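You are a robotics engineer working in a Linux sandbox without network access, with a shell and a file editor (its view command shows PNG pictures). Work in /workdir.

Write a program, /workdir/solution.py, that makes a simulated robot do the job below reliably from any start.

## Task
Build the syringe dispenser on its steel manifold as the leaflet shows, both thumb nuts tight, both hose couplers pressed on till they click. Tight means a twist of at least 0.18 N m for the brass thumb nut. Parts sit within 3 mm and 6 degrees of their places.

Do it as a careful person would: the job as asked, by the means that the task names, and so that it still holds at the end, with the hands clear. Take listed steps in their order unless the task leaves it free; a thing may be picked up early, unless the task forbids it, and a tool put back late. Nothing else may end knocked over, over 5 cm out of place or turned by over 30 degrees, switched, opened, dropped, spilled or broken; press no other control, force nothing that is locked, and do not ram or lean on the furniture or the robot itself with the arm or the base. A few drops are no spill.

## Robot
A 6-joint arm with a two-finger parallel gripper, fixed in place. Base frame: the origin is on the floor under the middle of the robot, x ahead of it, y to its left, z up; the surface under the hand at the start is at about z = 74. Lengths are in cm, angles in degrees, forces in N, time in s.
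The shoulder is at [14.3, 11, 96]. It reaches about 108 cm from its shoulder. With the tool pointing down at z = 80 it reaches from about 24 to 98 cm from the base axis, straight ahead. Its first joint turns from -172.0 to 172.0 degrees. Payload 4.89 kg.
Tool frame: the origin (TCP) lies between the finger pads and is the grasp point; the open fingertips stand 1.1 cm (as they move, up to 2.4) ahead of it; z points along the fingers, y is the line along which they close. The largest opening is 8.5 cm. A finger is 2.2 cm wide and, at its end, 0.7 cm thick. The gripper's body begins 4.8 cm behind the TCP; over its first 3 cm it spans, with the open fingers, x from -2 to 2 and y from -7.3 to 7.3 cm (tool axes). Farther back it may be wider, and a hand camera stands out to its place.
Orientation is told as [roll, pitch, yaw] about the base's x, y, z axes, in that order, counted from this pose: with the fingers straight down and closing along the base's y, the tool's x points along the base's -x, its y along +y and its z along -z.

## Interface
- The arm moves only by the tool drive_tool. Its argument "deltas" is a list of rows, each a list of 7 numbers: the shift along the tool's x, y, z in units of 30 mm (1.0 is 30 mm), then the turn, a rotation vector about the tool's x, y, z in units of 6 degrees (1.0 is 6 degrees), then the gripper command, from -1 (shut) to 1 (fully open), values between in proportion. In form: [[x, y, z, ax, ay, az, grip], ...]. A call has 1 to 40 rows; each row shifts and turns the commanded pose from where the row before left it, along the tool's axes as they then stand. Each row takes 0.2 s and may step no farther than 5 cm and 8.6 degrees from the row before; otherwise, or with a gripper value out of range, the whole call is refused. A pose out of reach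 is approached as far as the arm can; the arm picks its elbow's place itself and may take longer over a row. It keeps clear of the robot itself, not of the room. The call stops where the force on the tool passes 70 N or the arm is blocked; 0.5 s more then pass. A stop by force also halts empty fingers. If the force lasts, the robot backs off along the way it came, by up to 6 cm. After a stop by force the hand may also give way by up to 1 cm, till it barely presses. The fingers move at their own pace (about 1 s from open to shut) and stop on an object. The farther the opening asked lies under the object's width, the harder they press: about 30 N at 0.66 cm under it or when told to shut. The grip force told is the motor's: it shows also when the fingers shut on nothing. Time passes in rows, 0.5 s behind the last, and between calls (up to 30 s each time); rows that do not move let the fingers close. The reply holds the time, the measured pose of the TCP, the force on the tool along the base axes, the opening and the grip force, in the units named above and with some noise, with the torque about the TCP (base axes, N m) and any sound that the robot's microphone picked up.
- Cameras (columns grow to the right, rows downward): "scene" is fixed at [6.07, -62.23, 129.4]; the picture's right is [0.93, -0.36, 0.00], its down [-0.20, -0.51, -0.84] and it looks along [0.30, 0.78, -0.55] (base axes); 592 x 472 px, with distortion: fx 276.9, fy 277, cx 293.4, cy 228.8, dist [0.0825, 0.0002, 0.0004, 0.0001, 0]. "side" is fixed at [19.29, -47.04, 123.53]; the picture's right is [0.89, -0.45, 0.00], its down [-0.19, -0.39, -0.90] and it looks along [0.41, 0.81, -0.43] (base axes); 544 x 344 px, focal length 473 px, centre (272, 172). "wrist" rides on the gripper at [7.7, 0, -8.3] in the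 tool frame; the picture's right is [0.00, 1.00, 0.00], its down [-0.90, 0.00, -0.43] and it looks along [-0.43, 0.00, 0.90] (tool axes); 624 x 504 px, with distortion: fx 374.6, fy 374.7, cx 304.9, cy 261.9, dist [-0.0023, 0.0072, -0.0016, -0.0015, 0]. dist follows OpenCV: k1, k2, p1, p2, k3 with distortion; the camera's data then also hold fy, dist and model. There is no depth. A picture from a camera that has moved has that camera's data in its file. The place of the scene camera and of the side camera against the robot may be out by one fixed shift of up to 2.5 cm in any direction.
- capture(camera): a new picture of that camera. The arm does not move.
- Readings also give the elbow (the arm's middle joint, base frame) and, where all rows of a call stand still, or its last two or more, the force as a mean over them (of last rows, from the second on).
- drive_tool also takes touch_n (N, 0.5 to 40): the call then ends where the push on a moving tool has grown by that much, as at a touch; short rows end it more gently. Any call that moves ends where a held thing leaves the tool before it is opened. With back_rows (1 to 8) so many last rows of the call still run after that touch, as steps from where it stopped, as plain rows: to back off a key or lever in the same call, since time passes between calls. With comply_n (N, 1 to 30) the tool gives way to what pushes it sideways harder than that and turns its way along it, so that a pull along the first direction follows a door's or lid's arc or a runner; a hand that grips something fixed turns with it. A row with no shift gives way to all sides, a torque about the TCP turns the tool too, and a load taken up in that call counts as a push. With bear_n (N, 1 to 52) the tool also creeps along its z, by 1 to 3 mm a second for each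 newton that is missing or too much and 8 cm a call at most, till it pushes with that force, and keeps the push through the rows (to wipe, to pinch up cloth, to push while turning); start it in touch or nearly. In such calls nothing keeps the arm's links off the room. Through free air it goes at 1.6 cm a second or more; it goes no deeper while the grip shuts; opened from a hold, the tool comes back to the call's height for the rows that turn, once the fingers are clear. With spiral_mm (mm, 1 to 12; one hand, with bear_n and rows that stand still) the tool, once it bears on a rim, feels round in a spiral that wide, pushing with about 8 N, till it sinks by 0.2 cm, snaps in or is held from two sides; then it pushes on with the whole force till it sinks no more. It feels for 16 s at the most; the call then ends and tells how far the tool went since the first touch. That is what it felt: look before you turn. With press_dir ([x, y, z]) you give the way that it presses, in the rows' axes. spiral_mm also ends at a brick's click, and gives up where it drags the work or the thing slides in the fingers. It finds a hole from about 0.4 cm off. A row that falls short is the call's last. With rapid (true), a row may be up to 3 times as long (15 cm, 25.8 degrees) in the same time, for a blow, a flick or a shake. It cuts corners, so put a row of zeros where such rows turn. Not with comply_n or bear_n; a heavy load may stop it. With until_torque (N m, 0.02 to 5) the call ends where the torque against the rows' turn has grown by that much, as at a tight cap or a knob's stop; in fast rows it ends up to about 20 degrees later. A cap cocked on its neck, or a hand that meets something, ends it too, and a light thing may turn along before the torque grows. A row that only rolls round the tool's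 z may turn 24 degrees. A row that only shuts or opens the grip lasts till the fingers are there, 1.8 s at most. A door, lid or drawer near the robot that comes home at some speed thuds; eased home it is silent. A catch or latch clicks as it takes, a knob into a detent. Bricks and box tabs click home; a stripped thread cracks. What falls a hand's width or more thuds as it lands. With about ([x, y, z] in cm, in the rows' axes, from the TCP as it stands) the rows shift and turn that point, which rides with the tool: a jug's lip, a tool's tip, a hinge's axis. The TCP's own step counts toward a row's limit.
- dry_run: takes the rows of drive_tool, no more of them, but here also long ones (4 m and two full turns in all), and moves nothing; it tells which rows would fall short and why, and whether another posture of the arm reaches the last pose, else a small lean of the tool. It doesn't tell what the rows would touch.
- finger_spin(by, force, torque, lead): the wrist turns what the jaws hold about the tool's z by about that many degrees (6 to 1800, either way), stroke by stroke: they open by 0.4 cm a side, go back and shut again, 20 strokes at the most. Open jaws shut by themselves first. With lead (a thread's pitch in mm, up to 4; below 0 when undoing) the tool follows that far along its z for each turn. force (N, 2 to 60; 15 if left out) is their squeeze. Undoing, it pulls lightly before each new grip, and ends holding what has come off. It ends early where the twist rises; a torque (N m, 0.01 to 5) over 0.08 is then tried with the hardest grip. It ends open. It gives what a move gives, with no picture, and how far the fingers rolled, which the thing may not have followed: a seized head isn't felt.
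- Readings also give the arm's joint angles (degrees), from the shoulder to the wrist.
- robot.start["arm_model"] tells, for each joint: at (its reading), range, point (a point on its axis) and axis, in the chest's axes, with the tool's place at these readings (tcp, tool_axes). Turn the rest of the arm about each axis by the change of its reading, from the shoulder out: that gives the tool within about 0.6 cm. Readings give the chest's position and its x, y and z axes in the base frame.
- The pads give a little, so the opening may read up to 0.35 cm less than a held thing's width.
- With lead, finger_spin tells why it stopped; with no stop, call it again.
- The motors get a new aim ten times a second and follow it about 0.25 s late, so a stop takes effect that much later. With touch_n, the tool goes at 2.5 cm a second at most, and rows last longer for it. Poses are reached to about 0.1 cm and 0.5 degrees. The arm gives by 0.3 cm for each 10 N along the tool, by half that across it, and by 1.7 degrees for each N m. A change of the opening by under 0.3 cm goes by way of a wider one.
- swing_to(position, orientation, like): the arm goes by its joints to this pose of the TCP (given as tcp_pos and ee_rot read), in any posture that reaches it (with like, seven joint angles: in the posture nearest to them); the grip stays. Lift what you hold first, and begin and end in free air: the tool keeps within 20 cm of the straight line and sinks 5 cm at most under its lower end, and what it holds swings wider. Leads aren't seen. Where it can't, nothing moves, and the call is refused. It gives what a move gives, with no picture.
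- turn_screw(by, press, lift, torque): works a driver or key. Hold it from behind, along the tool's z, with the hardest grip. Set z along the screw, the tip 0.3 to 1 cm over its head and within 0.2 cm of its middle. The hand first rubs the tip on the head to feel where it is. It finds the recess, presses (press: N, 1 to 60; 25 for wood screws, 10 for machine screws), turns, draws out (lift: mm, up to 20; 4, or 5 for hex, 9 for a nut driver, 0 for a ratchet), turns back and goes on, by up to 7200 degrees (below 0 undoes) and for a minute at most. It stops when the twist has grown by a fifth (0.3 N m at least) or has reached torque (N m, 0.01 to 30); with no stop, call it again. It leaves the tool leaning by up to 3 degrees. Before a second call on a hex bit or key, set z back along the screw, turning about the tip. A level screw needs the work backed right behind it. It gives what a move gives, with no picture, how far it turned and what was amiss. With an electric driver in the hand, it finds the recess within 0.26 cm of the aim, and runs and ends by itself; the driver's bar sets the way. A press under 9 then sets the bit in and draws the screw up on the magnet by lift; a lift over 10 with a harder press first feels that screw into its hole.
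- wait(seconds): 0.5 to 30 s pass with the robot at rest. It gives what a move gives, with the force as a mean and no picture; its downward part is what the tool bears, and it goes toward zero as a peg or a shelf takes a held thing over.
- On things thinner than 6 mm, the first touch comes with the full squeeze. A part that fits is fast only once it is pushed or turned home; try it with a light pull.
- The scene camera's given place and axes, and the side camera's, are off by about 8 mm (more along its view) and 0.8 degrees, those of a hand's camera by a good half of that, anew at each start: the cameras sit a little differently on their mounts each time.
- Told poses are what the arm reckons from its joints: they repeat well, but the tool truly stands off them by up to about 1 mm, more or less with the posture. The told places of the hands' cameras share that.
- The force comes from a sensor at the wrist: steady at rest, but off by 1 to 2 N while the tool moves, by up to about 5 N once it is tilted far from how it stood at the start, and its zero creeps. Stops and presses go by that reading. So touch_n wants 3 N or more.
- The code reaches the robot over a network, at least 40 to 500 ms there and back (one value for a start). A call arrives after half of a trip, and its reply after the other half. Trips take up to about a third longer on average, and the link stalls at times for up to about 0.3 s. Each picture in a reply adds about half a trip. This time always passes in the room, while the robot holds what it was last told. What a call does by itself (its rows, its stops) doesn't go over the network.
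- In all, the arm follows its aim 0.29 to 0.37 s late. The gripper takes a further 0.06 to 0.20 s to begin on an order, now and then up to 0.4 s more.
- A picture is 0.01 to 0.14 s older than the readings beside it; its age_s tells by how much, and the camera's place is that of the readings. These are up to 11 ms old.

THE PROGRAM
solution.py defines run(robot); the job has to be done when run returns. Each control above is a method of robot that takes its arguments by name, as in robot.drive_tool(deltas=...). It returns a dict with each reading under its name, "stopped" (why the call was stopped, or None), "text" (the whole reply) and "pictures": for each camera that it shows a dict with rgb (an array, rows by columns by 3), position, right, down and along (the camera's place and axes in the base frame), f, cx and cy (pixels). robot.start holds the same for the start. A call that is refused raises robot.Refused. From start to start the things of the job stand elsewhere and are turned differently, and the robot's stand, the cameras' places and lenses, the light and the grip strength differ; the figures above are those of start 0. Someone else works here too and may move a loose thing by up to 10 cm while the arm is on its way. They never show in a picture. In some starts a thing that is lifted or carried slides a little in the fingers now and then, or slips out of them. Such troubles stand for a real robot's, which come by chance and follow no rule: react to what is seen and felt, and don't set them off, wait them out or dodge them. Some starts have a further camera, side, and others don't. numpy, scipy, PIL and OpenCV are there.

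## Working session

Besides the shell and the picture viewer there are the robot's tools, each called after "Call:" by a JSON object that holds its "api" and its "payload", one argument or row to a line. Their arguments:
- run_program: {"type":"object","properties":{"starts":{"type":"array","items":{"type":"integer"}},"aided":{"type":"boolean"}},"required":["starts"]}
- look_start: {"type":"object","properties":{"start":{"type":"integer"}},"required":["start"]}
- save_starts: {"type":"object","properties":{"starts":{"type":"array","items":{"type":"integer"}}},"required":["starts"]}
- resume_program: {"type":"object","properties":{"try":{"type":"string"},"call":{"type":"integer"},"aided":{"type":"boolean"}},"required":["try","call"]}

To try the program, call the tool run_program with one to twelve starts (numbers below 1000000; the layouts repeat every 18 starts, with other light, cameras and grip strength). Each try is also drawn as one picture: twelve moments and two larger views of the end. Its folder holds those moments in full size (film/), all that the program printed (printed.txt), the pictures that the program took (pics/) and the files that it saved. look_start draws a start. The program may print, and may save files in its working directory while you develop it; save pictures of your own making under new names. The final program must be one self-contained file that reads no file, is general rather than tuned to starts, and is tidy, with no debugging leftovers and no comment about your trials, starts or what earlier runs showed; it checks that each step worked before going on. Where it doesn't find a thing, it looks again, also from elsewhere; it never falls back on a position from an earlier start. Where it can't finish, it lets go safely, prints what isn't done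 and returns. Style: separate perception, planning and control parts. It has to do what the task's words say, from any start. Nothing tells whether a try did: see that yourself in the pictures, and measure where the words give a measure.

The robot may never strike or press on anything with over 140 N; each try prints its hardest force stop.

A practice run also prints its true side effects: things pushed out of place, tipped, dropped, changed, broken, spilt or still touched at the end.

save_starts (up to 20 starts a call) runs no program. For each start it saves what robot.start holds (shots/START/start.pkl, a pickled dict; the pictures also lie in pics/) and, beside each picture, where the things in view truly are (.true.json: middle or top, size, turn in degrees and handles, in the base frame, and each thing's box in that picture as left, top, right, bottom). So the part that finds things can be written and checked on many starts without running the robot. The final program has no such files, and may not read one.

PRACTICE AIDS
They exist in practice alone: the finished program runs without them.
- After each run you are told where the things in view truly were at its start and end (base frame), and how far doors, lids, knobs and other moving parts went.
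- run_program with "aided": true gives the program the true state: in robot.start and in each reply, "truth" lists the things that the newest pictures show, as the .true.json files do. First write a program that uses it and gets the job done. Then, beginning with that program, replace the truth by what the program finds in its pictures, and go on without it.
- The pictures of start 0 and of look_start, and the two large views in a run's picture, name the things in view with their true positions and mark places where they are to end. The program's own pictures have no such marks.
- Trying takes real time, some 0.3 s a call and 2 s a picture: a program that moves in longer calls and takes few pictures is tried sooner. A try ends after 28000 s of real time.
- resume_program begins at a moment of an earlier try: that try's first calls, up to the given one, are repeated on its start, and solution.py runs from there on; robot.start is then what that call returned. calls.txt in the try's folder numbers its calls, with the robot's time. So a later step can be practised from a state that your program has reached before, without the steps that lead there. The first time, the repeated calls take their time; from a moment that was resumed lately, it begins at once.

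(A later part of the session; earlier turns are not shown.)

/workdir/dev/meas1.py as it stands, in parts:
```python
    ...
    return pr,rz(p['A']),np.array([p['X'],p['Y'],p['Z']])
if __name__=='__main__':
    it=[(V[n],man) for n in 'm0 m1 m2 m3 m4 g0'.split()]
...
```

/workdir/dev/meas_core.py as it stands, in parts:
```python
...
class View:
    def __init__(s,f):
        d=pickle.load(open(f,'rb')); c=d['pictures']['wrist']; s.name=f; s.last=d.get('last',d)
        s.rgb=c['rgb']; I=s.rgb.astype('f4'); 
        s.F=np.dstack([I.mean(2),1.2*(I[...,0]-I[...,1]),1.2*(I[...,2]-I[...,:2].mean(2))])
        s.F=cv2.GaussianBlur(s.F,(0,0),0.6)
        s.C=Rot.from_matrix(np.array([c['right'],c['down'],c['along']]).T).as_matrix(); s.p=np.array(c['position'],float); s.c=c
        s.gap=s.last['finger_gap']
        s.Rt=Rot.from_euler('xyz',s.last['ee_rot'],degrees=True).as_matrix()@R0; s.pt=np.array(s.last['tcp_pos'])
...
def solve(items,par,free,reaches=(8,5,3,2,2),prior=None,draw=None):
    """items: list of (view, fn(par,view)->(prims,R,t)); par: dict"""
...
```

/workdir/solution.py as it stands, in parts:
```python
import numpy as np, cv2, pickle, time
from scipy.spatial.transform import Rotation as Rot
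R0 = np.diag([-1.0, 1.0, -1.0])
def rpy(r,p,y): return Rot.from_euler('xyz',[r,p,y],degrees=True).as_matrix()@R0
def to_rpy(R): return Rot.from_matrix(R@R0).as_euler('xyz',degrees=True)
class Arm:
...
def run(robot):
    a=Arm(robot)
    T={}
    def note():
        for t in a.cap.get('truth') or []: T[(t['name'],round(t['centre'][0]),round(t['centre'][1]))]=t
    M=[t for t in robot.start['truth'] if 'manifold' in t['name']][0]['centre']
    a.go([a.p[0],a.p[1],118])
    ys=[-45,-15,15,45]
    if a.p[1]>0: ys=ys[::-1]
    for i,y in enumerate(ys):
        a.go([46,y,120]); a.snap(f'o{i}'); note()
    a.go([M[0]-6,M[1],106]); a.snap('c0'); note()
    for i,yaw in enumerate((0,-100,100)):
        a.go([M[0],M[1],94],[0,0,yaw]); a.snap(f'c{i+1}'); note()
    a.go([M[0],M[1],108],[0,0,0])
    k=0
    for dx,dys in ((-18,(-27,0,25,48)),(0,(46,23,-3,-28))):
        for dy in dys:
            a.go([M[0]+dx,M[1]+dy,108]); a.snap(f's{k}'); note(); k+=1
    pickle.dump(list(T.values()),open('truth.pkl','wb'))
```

View /tmp/a.png

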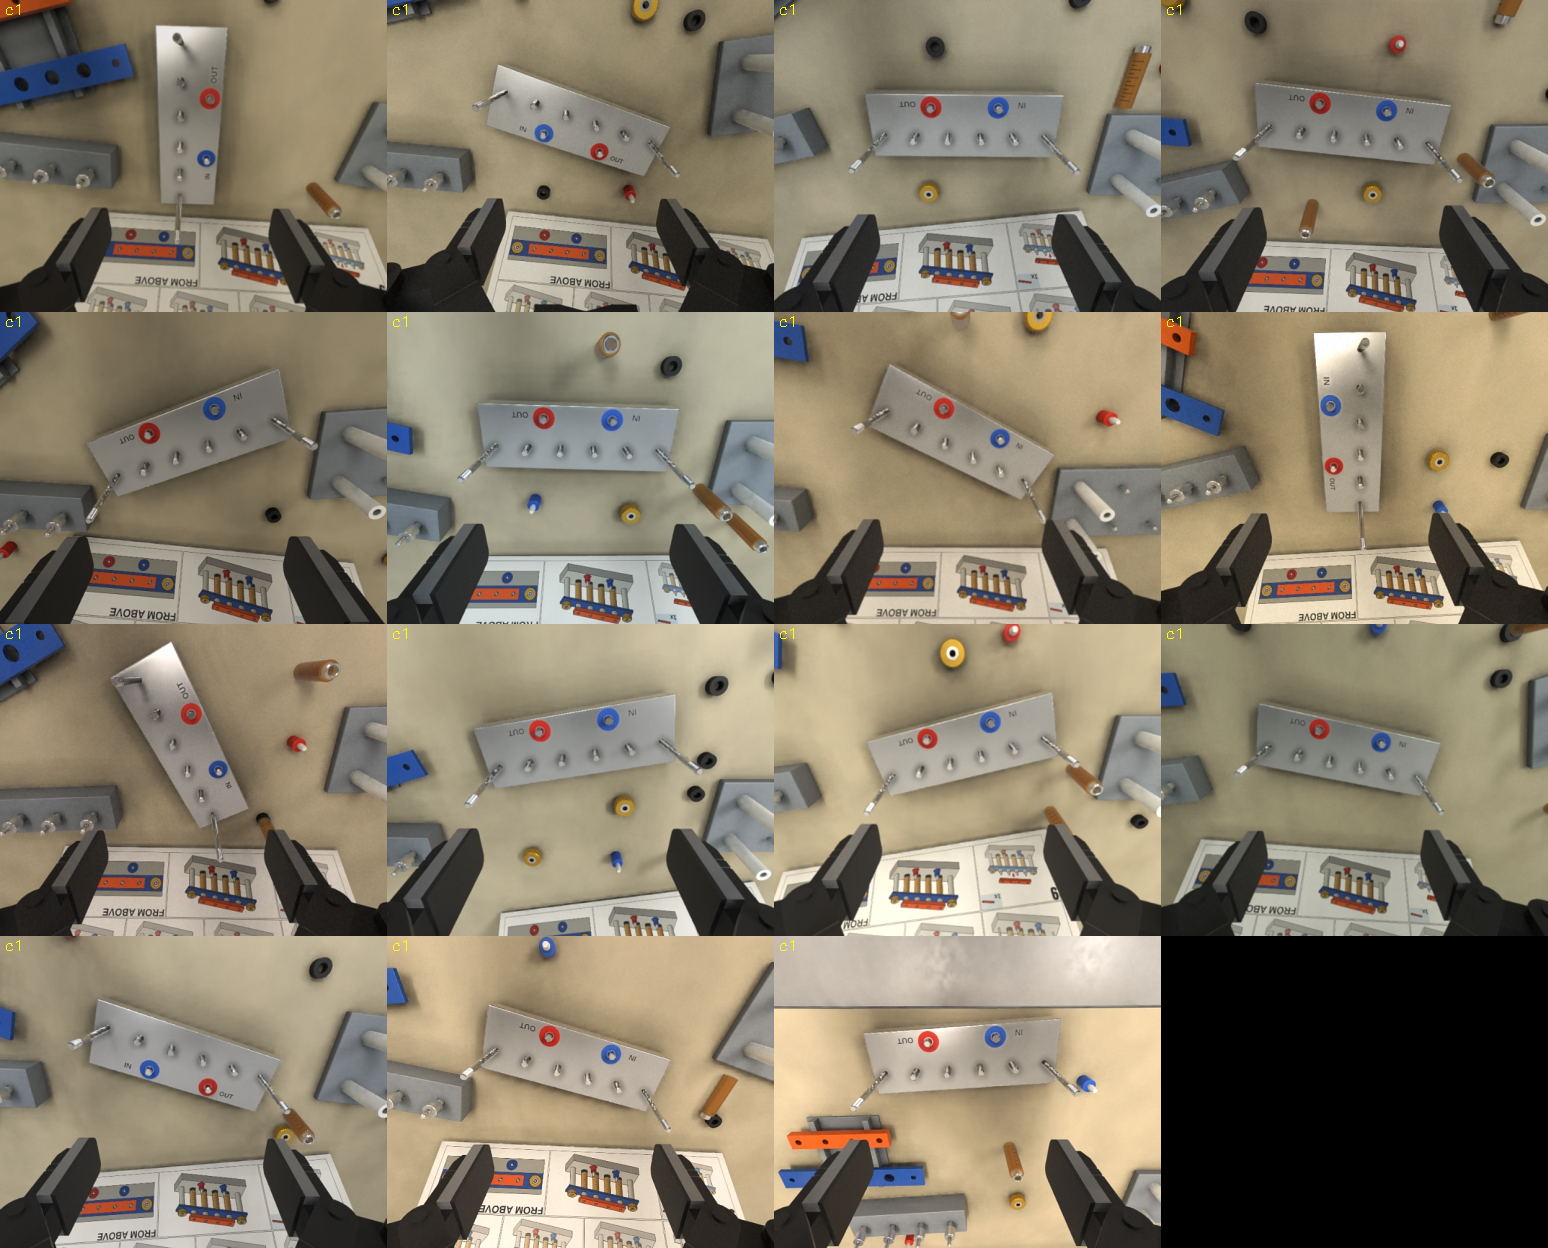

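```bash
mkdir -p /workdir/dev/src; cd /workdir/dev; cat > src/00_head.py <<'E'
"""Builds the syringe dispenser on its manifold, in the order of the leaflet.

The file has five parts:
  models      shapes of the parts, the fixtures and the hand
  perception  finds those shapes in the pictures of the wrist camera
  planning    chooses grasps, placings and paths that keep clear of the things found
  control     moves the arm, and feels for contacts
  job         the steps of the leaflet, each with its check

Lengths are in cm, angles in degrees, forces in N, torques in N m.
"""
import itertools
from dataclasses import dataclass, field

import cv2
import numpy as np
from scipy.spatial.transform import Rotation
E
cat > src/10_models.py <<'E'
# ======================================================================================
# Models
# ======================================================================================

TABLE = 74.0
X, Y, Z = np.eye(3)
FINGERS_DOWN = np.diag([-1.0, 1.0, -1.0])
OPEN = 8.5


def unit(v):
    return v / np.maximum(np.linalg.norm(v, axis=-1, keepdims=True), 1e-9)


def turn(vector):
    """The matrix of a rotation vector in degrees (or the matrices of several)."""
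    return Rotation.from_rotvec(vector, degrees=True).as_matrix()


def turn_of(matrix):
    return Rotation.from_matrix(matrix).as_rotvec(degrees=True)


def angle_between(a, b):
    return np.degrees(np.arccos(np.clip(unit(a) @ unit(b), -1, 1)))


def turn_onto(a, b):
    """The shortest rotation that takes the direction a to the direction b."""
    axis = np.cross(a, b)
    if np.linalg.norm(axis) < 1e-6:
        axis = np.cross(a, X if abs(a[0]) < 0.9 else Y)
    return turn(unit(axis) * angle_between(a, b))


class Pose:
    def __init__(self, p=(0, 0, 0), R=np.eye(3)):
        self.p, self.R = np.array(p, float), np.array(R, float)

    def __matmul__(self, other):
        return Pose(self.apply(other.p), self.R @ other.R)

    def apply(self, points):
        return np.asarray(points) @ self.R.T + self.p

    def local(self, points):
        return (np.asarray(points) - self.p) @ self.R

    def inverse(self):
        return Pose(-self.p @ self.R, self.R.T)

    def shifted(self, by):
        return Pose(self.p + by, self.R)

    def twisted(self, twist, pivot):
        """Turned about the pivot by twist[3:], then shifted by twist[:3]."""
        R = turn(twist[3:])
        return Pose(pivot + R @ (self.p - pivot) + twist[:3], R @ self.R)


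def circle(r, z, n=8, x=0.0, y=0.0):
    a = np.arange(n) * 2 * np.pi / n
    return np.c_[x + r * np.cos(a), y + r * np.sin(a), np.full(n, float(z))]


def lattice(*axes):
    return np.array(list(itertools.product(*(np.atleast_1d(a) for a in axes))), float)


def line_edge(a, b, n):
    """Points along a straight edge, each followed by the edge's direction."""
    a, b = np.array(a, float), np.array(b, float)
    steps = (np.arange(n)[:, None] + 0.5) / n
    return np.c_[a + steps * (b - a), np.tile(unit(b - a), (n, 1))]


def round_edge(r, z, x=0.0, y=0.0):
    n = int(12 + 20 * r)
    return np.c_[circle(r, z, n, x, y), np.cross(Z, circle(1.0, 0.0, n))]


@dataclass
class Cylinder:
    """Upright in the frame of its thing. 'shows' names the edges worth looking for."""
    r: float
    z0: float
    z1: float
    x: float = 0.0
    y: float = 0.0
    shows: str = "top side foot"

    def hull(self):
        return np.vstack([circle(self.r, z, 12, self.x, self.y) for z in (self.z0, self.z1)])

    def distance(self, points):
        out = np.hypot(points[..., 0] - self.x, points[..., 1] - self.y) - self.r
        up = np.maximum(self.z0 - points[..., 2], points[..., 2] - self.z1)
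        return np.hypot(out.clip(0), up.clip(0)) + np.maximum(out, up).clip(None, 0)

    def hides(self, points, eye):
        ray, start = eye - points + 1e-9, points[:, :2] - (self.x, self.y)
        a, b = (ray[:, :2] ** 2).sum(1), (start * ray[:, :2]).sum(1)
        root = np.sqrt((b * b - a * ((start ** 2).sum(1) - (self.r - 0.01) ** 2)).clip(0))
        ends = (np.array([[self.z0 + 0.02], [self.z1 - 0.02]]) - points[:, 2]) / ray[:, 2]
        enter = np.maximum((-b - root) / a, ends.min(0)).clip(0)
        return enter < np.minimum((-b + root) / a, ends.max(0)).clip(None, 1)

    def edges(self, eye):
        found = [round_edge(self.r, z, self.x, self.y)
                 for name, z in (("top", self.z1), ("foot", self.z0)) if name in self.shows]
        reach = np.hypot(eye[0] - self.x, eye[1] - self.y)
        if "side" in self.shows and reach > 1.5 * self.r:
            towards = np.arctan2(eye[1] - self.y, eye[0] - self.x)
            for a in towards + np.array([-1, 1]) * np.arccos(self.r / reach):
                x, y = self.x + self.r * np.cos(a), self.y + self.r * np.sin(a)
                count = int(2 + 2.5 * (self.z1 - self.z0))
                found.append(line_edge((x, y, self.z0), (x, y, self.z1), count))
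        return found


class Box:
    def __init__(self, x, y, z, shows="top side foot"):
        """Each extent is a pair of bounds, or a half width about zero."""
        bounds = [sorted(e) if np.ndim(e) else (-e, e) for e in (x, y, z)]
        self.low, self.high = np.array(bounds, float).T
        self.shows = shows

    def hull(self):
        return lattice(*zip(self.low, self.high))

    def distance(self, points):
        out = np.maximum(self.low - points, points - self.high)
        return np.linalg.norm(out.clip(0), axis=-1) + out.max(-1).clip(None, 0)

    def hides(self, points, eye):
        ray = eye - points + 1e-9
        a, b = (self.low + 0.02 - points) / ray, (self.high - 0.02 - points) / ray
        return np.minimum(a, b).max(1).clip(0) < np.maximum(a, b).min(1).clip(None, 1)

    def edges(self, eye):
        (x0, y0, z0), (x1, y1, z1) = self.low, self.high
        corners = [(x0, y0), (x1, y0), (x1, y1), (x0, y1)]
        lines = []
        for a, b in zip(corners, corners[1:] + corners[:1]):
            lines += [("top", (*a, z1), (*b, z1)), ("foot", (*a, z0), (*b, z0)), ("side", (*a, z0), (*a, z1))]
        return [line_edge(a, b, int(min(30, 2 + 1.5 * np.linalg.norm(np.subtract(a, b)))))
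                for name, a, b in lines if name in self.shows]


@dataclass(eq=False)
class Kind:
    """A kind of thing. Its frame lies in the middle of its foot, z up.

    marks:  edges drawn on it, such as holes and labels
    probes: (colour, weight, points): where a picture of it has a colour, or lacks it
    """
    name: str
    solids: list
    marks: list = field(default_factory=list)
    probes: list = field(default_factory=list)

    def __post_init__(self):
        self.hull = np.vstack([solid.hull() for solid in self.solids])
        self.middle = (self.hull.min(0) + self.hull.max(0)) / 2
        self.size = np.ptp(self.hull, axis=0)
        self.radius = np.linalg.norm(self.hull - self.middle, axis=1).max()
        self.round = all(isinstance(solid, Cylinder) for solid in self.solids)

    def edges(self, eye):
        return np.vstack([edge for solid in self.solids for edge in solid.edges(eye)] + self.marks)


class Thing:
    """A thing at a pose: in the base frame, or in the tool frame while it rides with the hand."""

    def __init__(self, kind, pose, riding=False):
        self.kind, self.pose, self.riding = kind, pose, riding

    @property
    def axis(self):
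        return self.pose.R[:, 2]

    @property
    def middle(self):
        return self.pose.apply(self.kind.middle)

    @property
    def pivot(self):
        return np.zeros(3) if self.riding else self.middle

    def placed(self, tool):
        """Its pose in the base frame, with the tool at that pose."""
        return tool @ self.pose if self.riding else self.pose

    def distance(self, points):
        local = self.pose.local(points)
        return np.min([solid.distance(local) for solid in self.kind.solids], axis=0)


SPIGOTS = (-5.4, -1.8, 1.8, 5.4)
STUDS = (-9.0, 9.0)
ROW = 1.0
PORTS = {"blue": (-3.6, -2.2), "red": (3.6, -2.2)}
DECK = 2.6
RACK_HOLES = (-6.9, -2.3, 2.3, 6.9)
PEGS = lattice((-5.6, 0.0, 5.6), (-3.0, 3.0), 1.2)


def border(half_x, half_y, z):
    """Points round a rectangle."""
    return np.vstack([lattice(np.linspace(-half_x, half_x, 7)[1:-1], (-half_y, half_y), z),
                      lattice((-half_x, half_x), np.linspace(-half_y, half_y, 5)[1:-1], z)])


def coupler(colour):
    return Kind(f"{colour} coupler",
                [Cylinder(0.8, 0.0, 1.8), Cylinder(0.33, 1.8, 2.9, shows=""), Cylinder(0.27, 2.9, 3.2, shows="top")],
                probes=[(colour, 1, np.vstack([circle(0.5, 0.5, 4), circle(0.55, 1.3, 6)])),
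                        (colour, -1, circle(1.5, 1.0))])


MANIFOLD = Kind(
    "manifold",
    [Box(10.5, 3.6, (0, DECK), shows="top")]
    + [Cylinder(0.34, DECK, DECK + 2.0, x, ROW, "top side") for x in SPIGOTS]
    + [Cylinder(0.26, DECK, 11.2, x, ROW, "top side") for x in STUDS]
    + [Cylinder(0.4, DECK, DECK + 1.0, x, y, "top side") for x, y in PORTS.values()],
    [round_edge(1.13, DECK, x, y) for x, y in PORTS.values()],
    [(colour, 0.3, circle(0.75, DECK, 6, x, y)) for colour, (x, y) in PORTS.items()]
    + [("steel", 0.4, border(9.8, 2.9, DECK)), ("steel", -0.3, border(11.8, 4.9, DECK))])
RACK = Kind("plunger rack", [Box(9.35, 2.5, (0, 3.3))], [],
            [("grey", 1, border(8.7, 1.9, 3.0)), ("bare", -0.5, border(8.7, 1.9, 3.0)),
             ("grey", -1, border(10.3, 3.5, 2.5))])
BOARD = Kind("peg board",
             [Box(8.4, 5.4, (0, 1.2))] + [Cylinder(0.3, 1.2, 2.7, x, y, "") for x, y, _ in PEGS], [],
             [("grey", 1, np.vstack([border(7.8, 4.8, 1.2), border(3.0, 1.5, 1.2)])),
              ("grey", -1, border(9.3, 6.3, 1.0))])
REST = Kind("rest",
            [Box(4.9, 6.0, (0, 0.5), shows="top")] + [Box((x - 0.35, x + 0.35), 6.0, (0.5, 1.6)) for x in (-3.5, 3.5)],
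            [], [("grey", 1, lattice((-4.3, -2, 0, 2, 4.3), (-1, 0, 1), 0.5)),
                 ("bare", -1, lattice((-4.3, 0, 4.3), (-5.4, -3.5, 3.5, 5.4), 0.5)),
                 ("grey", -1, border(5.8, 7.0, 0.5))])
LEAFLET = Kind("leaflet", [Box(21.0, (0, 0.3), (0, 29.7))], [],
               [("paper", 1, lattice(np.linspace(-20.2, 20.2, 12), 0, (0.8, 2.0))),
                ("bare", -1, lattice(np.linspace(-20.2, 20.2, 12), 0, (0.8, 4.0))),
                ("paper", -0.5, lattice(np.linspace(-20, 20, 10), -0.6, -0.9)),
                ("paper", -0.5, lattice((-22, 22), 0, (0.8, 2.0, 4.0)))])
LEAFLET_LEAN = 30.0

RING = Kind("seal ring", [Cylinder(0.95, 0.0, 1.0)], [round_edge(0.43, 1.0)],
            [("black", 1, circle(0.62, 0.6)), ("black", -1, circle(1.6, 0.5))])
BARREL = Kind("barrel", [Cylinder(0.9, 0.0, 5.6), Cylinder(0.67, 5.6, 6.3, shows="top side")],
              [round_edge(0.43, 6.3)],
              [("amber", 1, np.vstack([circle(0.35, z, 3) for z in (0.6, 1.7, 2.8, 3.9, 5.0)])),
               ("amber", -1, np.vstack([circle(1.7, z, 6) for z in (1.5, 4.0)]))])
SLEEVE = Kind("spacer sleeve", [Cylinder(0.8, 0.0, 6.6)], [round_edge(0.35, 6.6)],
              [("white", 1, np.vstack([circle(0.45, z, 3) for z in (1.0, 2.3, 3.6, 4.9, 6.2)])),
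               ("white", -1, np.vstack([circle(1.6, z, 6) for z in (2.0, 5.0)]))])
PLUNGER = Kind("plunger",
               [Cylinder(0.38, 0.0, 4.0, shows="side"), Cylinder(0.8, 4.0, 5.4),
                Cylinder(0.28, 5.4, 6.7, shows="top side")], [],
               [("steel", 1, np.vstack([circle(0.45, 4.7, 4), lattice(0, 0, (0.5, 1.5, 2.5, 3.5, 6.0))])),
                ("steel", -1, np.vstack([circle(1.0, 1.0, 4), circle(1.6, 4.7, 6)]))])
NUT = Kind("thumb nut", [Cylinder(0.8, 0.0, 0.5, shows=""), Cylinder(1.3, 0.5, 1.4, shows="top side")],
           [round_edge(0.6, 1.4), round_edge(0.3, 1.4)],
           [("brass", 1, circle(0.95, 1.2)), ("brass", -1, circle(2.0, 1.0))])
PLATE = Kind("clamp plate", [Box(10.5, 1.6, (0, 0.6))],
             [round_edge(0.74, 0.6, x) for x in SPIGOTS] + [round_edge(0.365, 0.6, x) for x in STUDS],
             [("blue", 1, lattice((-10, -7.3, -3.6, 0, 3.6, 7.3, 10), (-1.1, 1.1), 0.5)),
              ("blue", -1, border(11.3, 2.4, 0.5))])
BAR = Kind("drive bar", [Box(6.6, 1.1, (0, 1.0))], [round_edge(0.385, 1.0, x) for x in SPIGOTS],
           [("orange", 1, lattice((-6.2, -3.6, 0, 3.6, 6.2), (-0.65, 0.65), 0.8)),
            ("orange", -1, border(7.4, 1.9, 0.8))])
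COUPLERS = {colour: coupler(colour) for colour in PORTS}


def fingertip(gap):
    """How far the fingertips stand ahead of the TCP: they swing on links as they close."""
    return 2.44 - 5.7 + np.sqrt(5.7 ** 2 - (gap / 2 - 0.55) ** 2)


def hand(gap):
    """The gripper at an opening, with its camera, in the tool frame."""
    tip, inner = fingertip(gap), gap / 2
    solids = [Box(2.2, 3.8, (-9.0, -4.3), ""), Box(3.8, 3.8, (-14.2, -9.0), ""),
              Box((-5.3, -3.0), 2.0, (-12.0, -7.8), "")]
    marks, dark, light = [], [], []
    for side in (-1, 1):
        solids += [Box(1.1, (side * inner, side * (inner + 0.66)), (tip - 3.75, tip), ""),
                   Box(0.75, (side * (inner + 0.66), side * (inner + 1.35)), (tip - 3.75, tip - 0.65), ""),
                   Box(1.5, (side * (inner + 0.2), side * (inner + 3.1)), (tip - 5.5, tip - 3.3), ""),
                   Box(2.0, (side * 0.6, side * (6.3 + 0.12 * gap)), (-8.0, tip - 5.0), "")]
        marks += [line_edge((1.1, side * y, tip - 3.4), (1.1, side * y, tip - 0.5), 14) for y in (inner, inner + 0.66)]
        marks += [line_edge((-1.1, side * inner, tip - 3.0), (-1.1, side * inner, tip - 0.5), 14),
                  line_edge((-0.7, side * inner, tip), (0.7, side * inner, tip), 10)]
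        dark += [lattice((-0.85, 0.0, 0.7), side * inner, tip - np.array([0.3, 1.2, 2.2]))]
        light += [lattice(-1.4, side * inner, tip - np.array([0.3, 1.2, 2.2])),
                  lattice((-0.7, 0.0, 0.7), side * inner, tip + 0.35)]
    probes = [("black", 1, np.vstack(dark)), ("black", -1, np.vstack(light))]
    return Thing(Kind("hand", solids, marks, probes), Pose(), riding=True)


CAMERA_BODY = Box((3.0, 9.8), 1.8, (-12.5, -7.6))
E
cat > src/20_perception.py <<'E'
# ======================================================================================
# Perception
# ======================================================================================

def ramp(value, start, end):
    """0 at start, 1 at end, and level beyond them."""
    return np.clip((value - start) / (end - start), 0, 1)


def sample(image, pixels, how=cv2.INTER_LINEAR):
    """The values of an image at an array of (column, row) places; zero outside it."""
    flat = pixels.reshape(-1, 2).astype(np.float32)
    padded = np.resize(flat, (-(-len(flat) // 256), 256, 2)) if len(flat) else np.zeros((1, 1, 2), np.float32)
    values = cv2.remap(image, padded, None, how).reshape(padded[..., 0].size, -1)[:len(flat)]
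    return values.reshape(pixels.shape[:-1] + image.shape[2:])


class Camera:
    """The wrist camera: its pose in the tool frame, as told and as measured."""

    def __init__(self, picture, tool):
        self.told = tool.inverse() @ self.told_pose(picture)
        self.pose = self.told

    @staticmethod
    def told_pose(picture):
        axes = np.array([picture["right"], picture["down"], picture["along"]]).T
        return Pose(picture["position"], Rotation.from_matrix(axes).as_matrix())

    @property
    def pivot(self):
        return self.pose.p


class View:
    """One picture, freed of distortion, with the tool's pose and what rode with the tool."""

    def __init__(self, picture, camera, gap, held=None):
        self.camera = camera
        self.tool = camera.told_pose(picture) @ camera.told.inverse()
        self.hand = hand(gap)
        self.riders = [self.hand] + ([held] if held else [])
        self.K = np.array([[picture["f"], 0, picture["cx"]], [0, picture.get("fy", picture["f"]), picture["cy"]], [0, 0, 1]])
        self.size = picture["rgb"].shape[1::-1]
        maps = cv2.initUndistortRectifyMap(self.K, np.array(picture.get("dist", np.zeros(5))), None, self.K, self.size, cv2.CV_32FC1)
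        rgb = cv2.remap(picture["rgb"].astype(np.float32), *maps, cv2.INTER_CUBIC, borderMode=cv2.BORDER_REPLICATE)
        self.rgb = cv2.GaussianBlur(rgb.clip(0, 255), (0, 0), 0.6)
        red, green, blue = cv2.split(self.rgb)
        self.tones = np.dstack([(red + green + blue) / 3, 1.2 * (red - green), 1.2 * (blue - (red + green) / 2)])
        dx, dy = (cv2.Sobel(self.tones, -1, *order, scale=0.125) for order in ((1, 0), (0, 1)))
        self.slopes = cv2.GaussianBlur(np.dstack([(dx * dx).sum(2), (dx * dy).sum(2), (dy * dy).sum(2)]), (0, 0), 0.8)
        self.colours = colour_maps(self.rgb)

    @property
    def eye(self):
        return self.tool @ self.camera.pose

    def project(self, points):
        local = self.eye.local(points) @ self.K.T
        return local[..., :2] / local[..., 2:].clip(0.5)

    def inside(self, pixels, margin=5):
        return ((pixels > margin) & (pixels < np.array(self.size) - margin - 1)).all(-1)

    def hidden(self, points, things):
        """Which of these points lie behind one of the things."""
        eye = self.eye.p
        rays = unit(points - eye)
        hidden = np.zeros(len(points), bool)
        for thing in things:
            pose = thing.placed(self.tool)
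            if np.linalg.norm(np.cross(rays, pose.apply(thing.kind.middle) - eye), axis=1).min() < thing.kind.radius:
                for solid in thing.kind.solids:
                    hidden |= solid.hides(pose.local(points), pose.local(eye))
        return hidden

    def covered(self, things, margin):
        """The pixels that these things cover."""
        mask = np.zeros(self.size[::-1], np.uint8)
        for thing in things:
            for solid in thing.kind.solids:
                corners = self.project(thing.placed(self.tool).apply(solid.hull()))
                cv2.fillConvexPoly(mask, cv2.convexHull(corners.clip(-2e4, 2e4).round().astype(np.int32)), 1)
        return cv2.dilate(mask, np.ones((2 * margin + 1,) * 2)) > 0


class Outline:
    """The edges of a thing that a view should show, and where it does show edges."""

    def __init__(self, view, thing, others):
        self.view, self.thing = view, thing
        pose = thing.placed(view.tool)
        edges = thing.kind.edges(pose.local(view.eye.p))
        points = pose.apply(edges[:, :3])
        pixels = view.project(points)
        along = view.project(points + 0.01 * edges[:, 3:] @ pose.R.T) - pixels
        blockers = dict.fromkeys([thing, *view.riders, *others])
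        seen = view.inside(pixels) & ~view.hidden(points, blockers)
        seen &= np.linalg.norm(along, axis=1) * np.linalg.norm(points - view.eye.p, axis=1) > 0.002 * view.K[0, 0]
        self.points, self.pixels, self.along = edges[seen, :3], pixels[seen], unit(along[seen])
        self.normals = self.along[:, ::-1] * (-1, 1)

    def match(self, reach):
        """Looks across each edge, up to reach pixels, for the nearest clear step in tone."""
        steps = np.arange(-reach - 1.5, reach + 1.51, 0.5)
        across = self.pixels[:, None] + steps[:, None] * self.normals[:, None]
        profile = sum(sample(self.view.tones, across + k * self.along[:, None], cv2.INTER_CUBIC) for k in (-1, 0, 1)) / 3
        slope = np.linalg.norm(profile[:, 2:] - profile[:, :-2], axis=2)
        before, here, after, steps = slope[:, :-2], slope[:, 1:-1], slope[:, 2:], steps[2:-2]
        appeal = ((here >= before) & (here > after)) * np.sqrt(here) * np.exp(-0.5 * (steps / reach) ** 2)
        best = np.arange(len(appeal)), appeal.argmax(1)
        bend = np.minimum(before[best] - 2 * here[best] + after[best], -1e-6)
        self.offsets = steps[best[1]] + np.clip(0.25 * (before[best] - after[best]) / bend, -0.5, 0.5)
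        self.weights = ramp(here[best], 2.0, 12.0) * (appeal[best] > 0)
        return self

    def misfit(self):
        pixels = self.view.project(self.thing.placed(self.view.tool).apply(self.points))
        return ((pixels - self.pixels) * self.normals).sum(1) - self.offsets


def adjust(sightings, leeway, others=(), reaches=(4, 2.5, 1.5, 1.5)):
    """Moves things (or the camera) until their edges lie on those of the pictures.

    sightings: pairs of a view and a thing in it
    leeway:    for each body that may move, how far its six pose values are likely to be off
    Returns the share of the edges that were found where they should be.
    """
    starts = [(body, body.pose, body.pivot) for body in leeway]
    sigma = np.concatenate(list(leeway.values())).astype(float)
    free = np.flatnonzero(sigma)

    def put(values):
        twists = np.zeros(len(sigma))
        twists[free] = values * sigma[free]
        for (body, pose, pivot), twist in zip(starts, twists.reshape(-1, 6)):
            body.pose = pose.twisted(twist, pivot)

    def misfit(values):
        put(values)
        return np.concatenate([outline.misfit() for outline in outlines])

    values = np.zeros(len(free))
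    for reach in reaches:
        outlines = [Outline(view, thing, others).match(reach) for view, thing in sightings]
        weights = np.concatenate([outline.weights for outline in outlines])
        errors = misfit(values)
        slopes = np.array([misfit(values + 1e-3 * step) - errors for step in np.eye(len(free))]).T / 1e-3
        step = np.zeros(len(free))
        for scale in (reach, reach / 2, reach / 3, reach / 3):
            weighted = slopes.T * weights / (1 + ((errors + slopes @ step) / scale) ** 2)
            step = -np.linalg.solve(weighted @ slopes + np.eye(len(free)), weighted @ errors + values)
        values = values + step
        errors = misfit(values)
    return (ramp(weights, 0, 0.3) * (abs(errors) < 1.0)).sum() / max(len(errors), 20)


def rate(thing, views, twists, others=()):
    """How well the views bear out the thing's edges and its colours, for each twist of its pose."""
    turns, pivot = turn(twists[:, 3:]), thing.pivot

    def pixels(view, points):
        moved = np.einsum("nij,mj->nmi", turns, thing.pose.apply(points) - pivot) + pivot + twists[:, None, :3]
        return view.project(view.tool.apply(moved) if thing.riding else moved)

    edges, count = np.zeros(len(twists)), 0
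    for view in views:
        outline = Outline(view, thing, others)
        nx, ny = outline.normals[::2].T
        slope = (sample(view.slopes, pixels(view, outline.points[::2])) * np.c_[nx * nx, 2 * nx * ny, ny * ny]).sum(2)
        edges += np.sqrt(slope.clip(0) / (slope.clip(0) + 100)).sum(1)
        count += len(nx)
    colours = np.zeros(len(twists))
    for colour, weight, points in thing.kind.probes:
        total, seen = 0, 0.01
        for view in views:
            placed = thing.placed(view.tool).apply(points)
            blockers = [other for other in (*view.riders, *others) if other is not thing]
            free = view.inside(view.project(placed)) & ~view.hidden(placed, blockers)
            total += sample(view.colours[colour], pixels(view, points[free])).sum(1) / 255
            seen += free.sum()
        colours += weight * total / seen
    return edges / max(count, 10), colours


def settle(thing, views, span, others=()):
    """Moves a thing to the best of a lattice of poses, within span of its six pose values."""
    nearest = min(np.linalg.norm(thing.placed(view.tool).apply(thing.kind.middle) - view.eye.p) for view in views)
    step = 2.5 * nearest / views[0].K[0, 0] * np.repeat([1.0, 57.3 / thing.kind.radius], 3)
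    span = np.array(span, float)
    while span.any():
        counts = np.ceil(span / step)
        coarse = np.prod(2 * counts + 1) > 3000
        if coarse:
            counts = np.minimum(counts, (3000 ** (1 / np.count_nonzero(span)) - 1) // 2)
        twists = lattice(*(np.linspace(-s, s, int(2 * n + 1)) for s, n in zip(span, counts)))
        merit = sum(rate(thing, views, twists, others)) - 0.02 * np.linalg.norm(twists / (span + 1e-9), axis=1)
        thing.pose = thing.pose.twisted(twists[merit.argmax()], thing.pivot)
        span = coarse * np.minimum(1.5 * span / np.maximum(counts, 1), 0.6 * span)


def locate(thing, views, span, others=()):
    """Fits a thing to the views, searching within span; returns the share of its edges found."""
    settle(thing, views, span, others)
    return adjust([(view, thing) for view in views], {thing: np.array(span) / 2}, others)


def calibrate_on_fingers(camera, views):
    """A first measure of where the camera sits, from where it sees the finger pads."""
    pads = views[0].hand
    settle(pads, views, (1.8, 1.8, 1.8, 0, 0, 0))
    camera.pose, pads.pose = camera.pose.shifted(-pads.pose.p), Pose()
    return adjust([(view, view.hand) for view in views], {camera: (0.3, 0.3, 0.3, 0.3, 0.3, 0.3)}, reaches=(5, 3, 2, 1.5))


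def calibrate_on_manifold(camera, views, manifold):
    """The camera's pose on the hand, from the pads and from the manifold seen from several sides."""
    settle(manifold, views, (0.8, 0.8, 0, 0, 0, 3))
    sightings = [(view, thing) for view in views for thing in (manifold, view.hand)]
    leeway = {camera: (0.3, 0.3, 0.3, 1, 1, 1), manifold: (0.5, 0.5, 0.05, 0, 0, 2)}
    return adjust(sightings, leeway, reaches=(8, 6, 4, 3, 2, 1.5, 1.5))
E
cat > src/15_colours.py <<'E'
def colour_maps(rgb):
    l=rgb.mean(2)
    return {k:(255*ramp(l,75,55)).astype('u1') if k=='black' else np.zeros(l.shape,'u1') for k in 'black steel blue red grey bare paper amber white brass orange'.split()}
E
cat > build.py <<'E'
"""python3 dev/build.py [dev-wrapper files...]: concatenates dev/src into solution.py"""
import glob,sys,os
here=os.path.dirname(os.path.abspath(__file__))
def source(): return '\n\n\n'.join(open(f).read().strip('\n') for f in sorted(glob.glob(here+'/src/*.py'))).replace('import Rotation\n\n\n','import Rotation\n\n\n')+'\n'
if __name__=='__main__':
    s=source()+''.join('\n\n'+open(f).read() for f in sys.argv[1:])
    open(here+'/../solution.py','w').write(s); print(len(s.splitlines()),'lines')
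E
cat > lib.py <<'E'
import build,pickle,glob,time,sys,os
for _f in sorted(glob.glob(build.here+'/src/*.py')): exec(compile(open(_f).read(),_f,'exec'))
np.set_printoptions(precision=2,suppress=True,linewidth=170)
cv2.setNumThreads(1)
RUNS=sorted(glob.glob('/workdir/runs/00[89]_*'))
def tool_of(l): return Pose(l['tcp_pos'],Rotation.from_euler('xyz',l['ee_rot'],degrees=True).as_matrix()@FINGERS_DOWN)
def load(run,names):
    cam=None;V={}
    for n in names:
        d=pickle.load(open(f'{run}/{n}.pkl','rb')); c=d['pictures']['wrist']
        cam=cam or Camera(c,tool_of(d['last'])); V[n]=View(c,cam,d['last']['finger_gap'])
    return cam,V
def truth(run): return pickle.load(open(run+'/truth.pkl','rb'))
def yaw_of(t): return np.degrees(np.arctan2(t.pose.R[1,0],t.pose.R[0,0]))
def draw(view,things,others=(),crop=None,size=(400,323),pad=10):
    uv=np.vstack([Outline(view,t,others).pixels for t in things]+[np.zeros((0,2))])
    im=view.rgb[...,::-1].astype('u1'); lo=np.zeros(2,int)
    if crop and len(uv):
        lo=(uv.min(0)-pad).clip(0).astype(int); hi=(uv.max(0)+pad).astype(int); im=im[lo[1]:hi[1],lo[0]:hi[0]]
    k=min(size[0]/im.shape[1],size[1]/im.shape[0]); im=cv2.resize(im,None,fx=k,fy=k,interpolation=cv2.INTER_CUBIC)
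    for q in (uv-lo+.5)*k-.5: cv2.circle(im,(int(round(q[0])),int(round(q[1]))),1 if k>1.2 else 0,(0,255,0),-1)
    im=im[:size[1],:size[0]]
    return cv2.copyMakeBorder(im,0,size[1]-im.shape[0],0,size[0]-im.shape[1],0)
def sheet(f,tiles,c):
    tiles=list(tiles)
    while len(tiles)%c: tiles.append(0*tiles[0])
    cv2.imwrite(f,np.vstack([np.hstack(tiles[i:i+c]) for i in range(0,len(tiles),c)]))
E
cat > t_cal.py <<'E'
from lib import *
tiles=[];out={}
for run in RUNS:
    t0=time.time()
    cam,V=load(run,'o0 o1 o2 o3 c0 c1 c2 c3'.split())
    q=calibrate_on_fingers(cam,[V[f'o{i}'] for i in range(4)]); p1=cam.pose
    M=[t for t in truth(run) if 'manif' in t['name']][0]
    m=Thing(MANIFOLD,Pose([*M['centre'][:2],74],turn(Z*M['yaw'])))
    C=[V[f'c{i}'] for i in range(4)]
    q2=calibrate_on_manifold(cam,C,m)
    per=[]
    for v in C:
        k=Thing(MANIFOLD,m.pose); adjust([(v,k)],{k:(.3,.3,0,0,0,1)}); per.append(np.linalg.norm(k.pose.p-m.pose.p))
    print(run[-8:],'%.2f %.2f'%(q,q2),p1.p,cam.pose.p,turn_of(cam.pose.R@cam.told.R.T),m.pose.p-[*M['centre'][:2],74],'%.1f'%((yaw_of(m)-M['yaw']+180)%360-180),np.array(per),'%.1fs'%(time.time()-t0))
    out[run]=(cam.pose.p,cam.pose.R,m.pose.p,m.pose.R)
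    im=draw(V['c2'],[m,V['c2'].hand]); mk=cv2.resize(V['c2'].covered([V['c2'].hand],3).astype('u1'),im.shape[1::-1]); cv2.drawContours(im,cv2.findContours(mk,0,1)[0],-1,(0,0,255),1); tiles.append(im)
pickle.dump(out,open('cal.pkl','wb'))
sheet('/tmp/a.png',tiles,4)
E
python3 t_cal.py
```

```text
8_start0 0.78 0.79 [ 8.07 -0.06 -8.7 ] [ 8.05 -0.1  -8.73] [ 0.15  0.36 -0.47] [ 0.17 -0.02 -0.09] 0.0 [0.01 0.02 0.02 0.02] 1.1s
8_start1 0.85 0.80 [ 7.95 -0.31 -9.43] [ 7.9  -0.26 -9.48] [ 0.15  0.58 -0.01] [ 0.01 -0.04 -0.02] -0.3 [0.03 0.01 0.03 0.02] 1.0s
8_start2 0.79 0.81 [ 7.73 -0.14 -7.72] [ 7.74 -0.15 -7.71] [ 0.11 -0.18 -0.11] [-0.02 -0.03 -0.07] 0.6 [0.04 0.02 0.02 0.07] 1.0s
8_start5 0.74 0.80 [ 7.31 -0.12 -7.83] [ 7.29 -0.13 -7.86] [-0.24  0.38  0.48] [-0.   -0.06 -0.07] 0.2 [0.06 0.04 0.02 0.  ] 1.0s
start201 0.87 0.78 [ 7.48  0.04 -8.41] [ 7.47  0.01 -8.42] [ 0.25  0.13 -0.52] [-0.05 -0.08 -0.11] 0.1 [0.04 0.01 0.03 0.05] 1.1s
start202 0.54 0.80 [ 7.17  0.03 -6.6 ] [ 7.37  0.09 -6.62] [0.15 0.12 0.24] [-0.01 -0.03 -0.1 ] 0.2 [0.01 0.01 0.01 0.02] 1.0s
start204 0.86 0.79 [ 7.17 -0.12 -7.32] [ 7.14 -0.12 -7.36] [0.19 0.74 0.02] [ 0.03 -0.09 -0.14] 0.4 [0.03 0.03 0.01 0.01] 1.0s
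start205 0.77 0.80 [ 7.99 -0.02 -8.67] [ 7.98 -0.06 -8.68] [-0.03  0.15 -0.25] [ 0.01  0.05 -0.09] 0.2 [0.01 0.01 0.01 0.01] 1.0s
start206 0.89 0.83 [ 7.83 -0.02 -8.86] [ 7.86 -0.06 -8.83] [-0.18 -0.39 -0.04] [ 0.03  0.09 -0.1 ] 0.1 [0.03 0.02 0.01 0.02] 1.0s
start207 0.84 0.82 [ 8.09  0.14 -8.83] [ 8.12  0.12 -8.8 ] [-0.28 -0.23  0.  ] [ 0.06 -0.03 -0.02] -0.3 [0.01 0.01 0.01 0.01] 1.0s
start208 0.87 0.79 [ 6.92  0.05 -7.31] [ 6.92  0.06 -7.32] [ 0.19 -0.04 -0.06] [ 0.04  0.03 -0.02] -0.4 [0.03 0.02 0.03 0.04] 1.1s
start209 0.79 0.80 [ 7.55 -0.   -8.57] [ 7.57 -0.01 -8.56] [ 0.13 -0.16 -0.18] [ 0.08 -0.03 -0.1 ] -0.3 [0.02 0.01 0.01 0.02] 1.1s
start210 0.78 0.81 [ 8.21  0.27 -9.  ] [ 8.16  0.28 -9.06] [-0.26  0.48  0.1 ] [ 0.03  0.02 -0.14] -0.3 [0.04 0.02 0.02 0.01] 0.9s
start211 0.79 0.81 [ 7.58  0.4  -8.43] [ 7.57  0.42 -8.45] [ 0.22  0.01 -0.23] [ 0.08 -0.13 -0.1 ] -0.7 [0.03 0.03 0.01 0.01] 1.2s
start212 0.89 0.84 [ 8.16  0.18 -8.71] [ 8.18  0.2  -8.69] [ 0.02 -0.39  0.06] [-0.05  0.06 -0.04] 0.6 [0.02 0.02 0.04 0.02] 1.0s
start214 0.92 0.83 [ 7.28  0.23 -7.9 ] [ 7.29  0.23 -7.9 ] [ 0.15 -0.09  0.19] [-0.01 -0.01 -0.09] 0.0 [0.01 0.01 0.01 0.03] 1.2s
```

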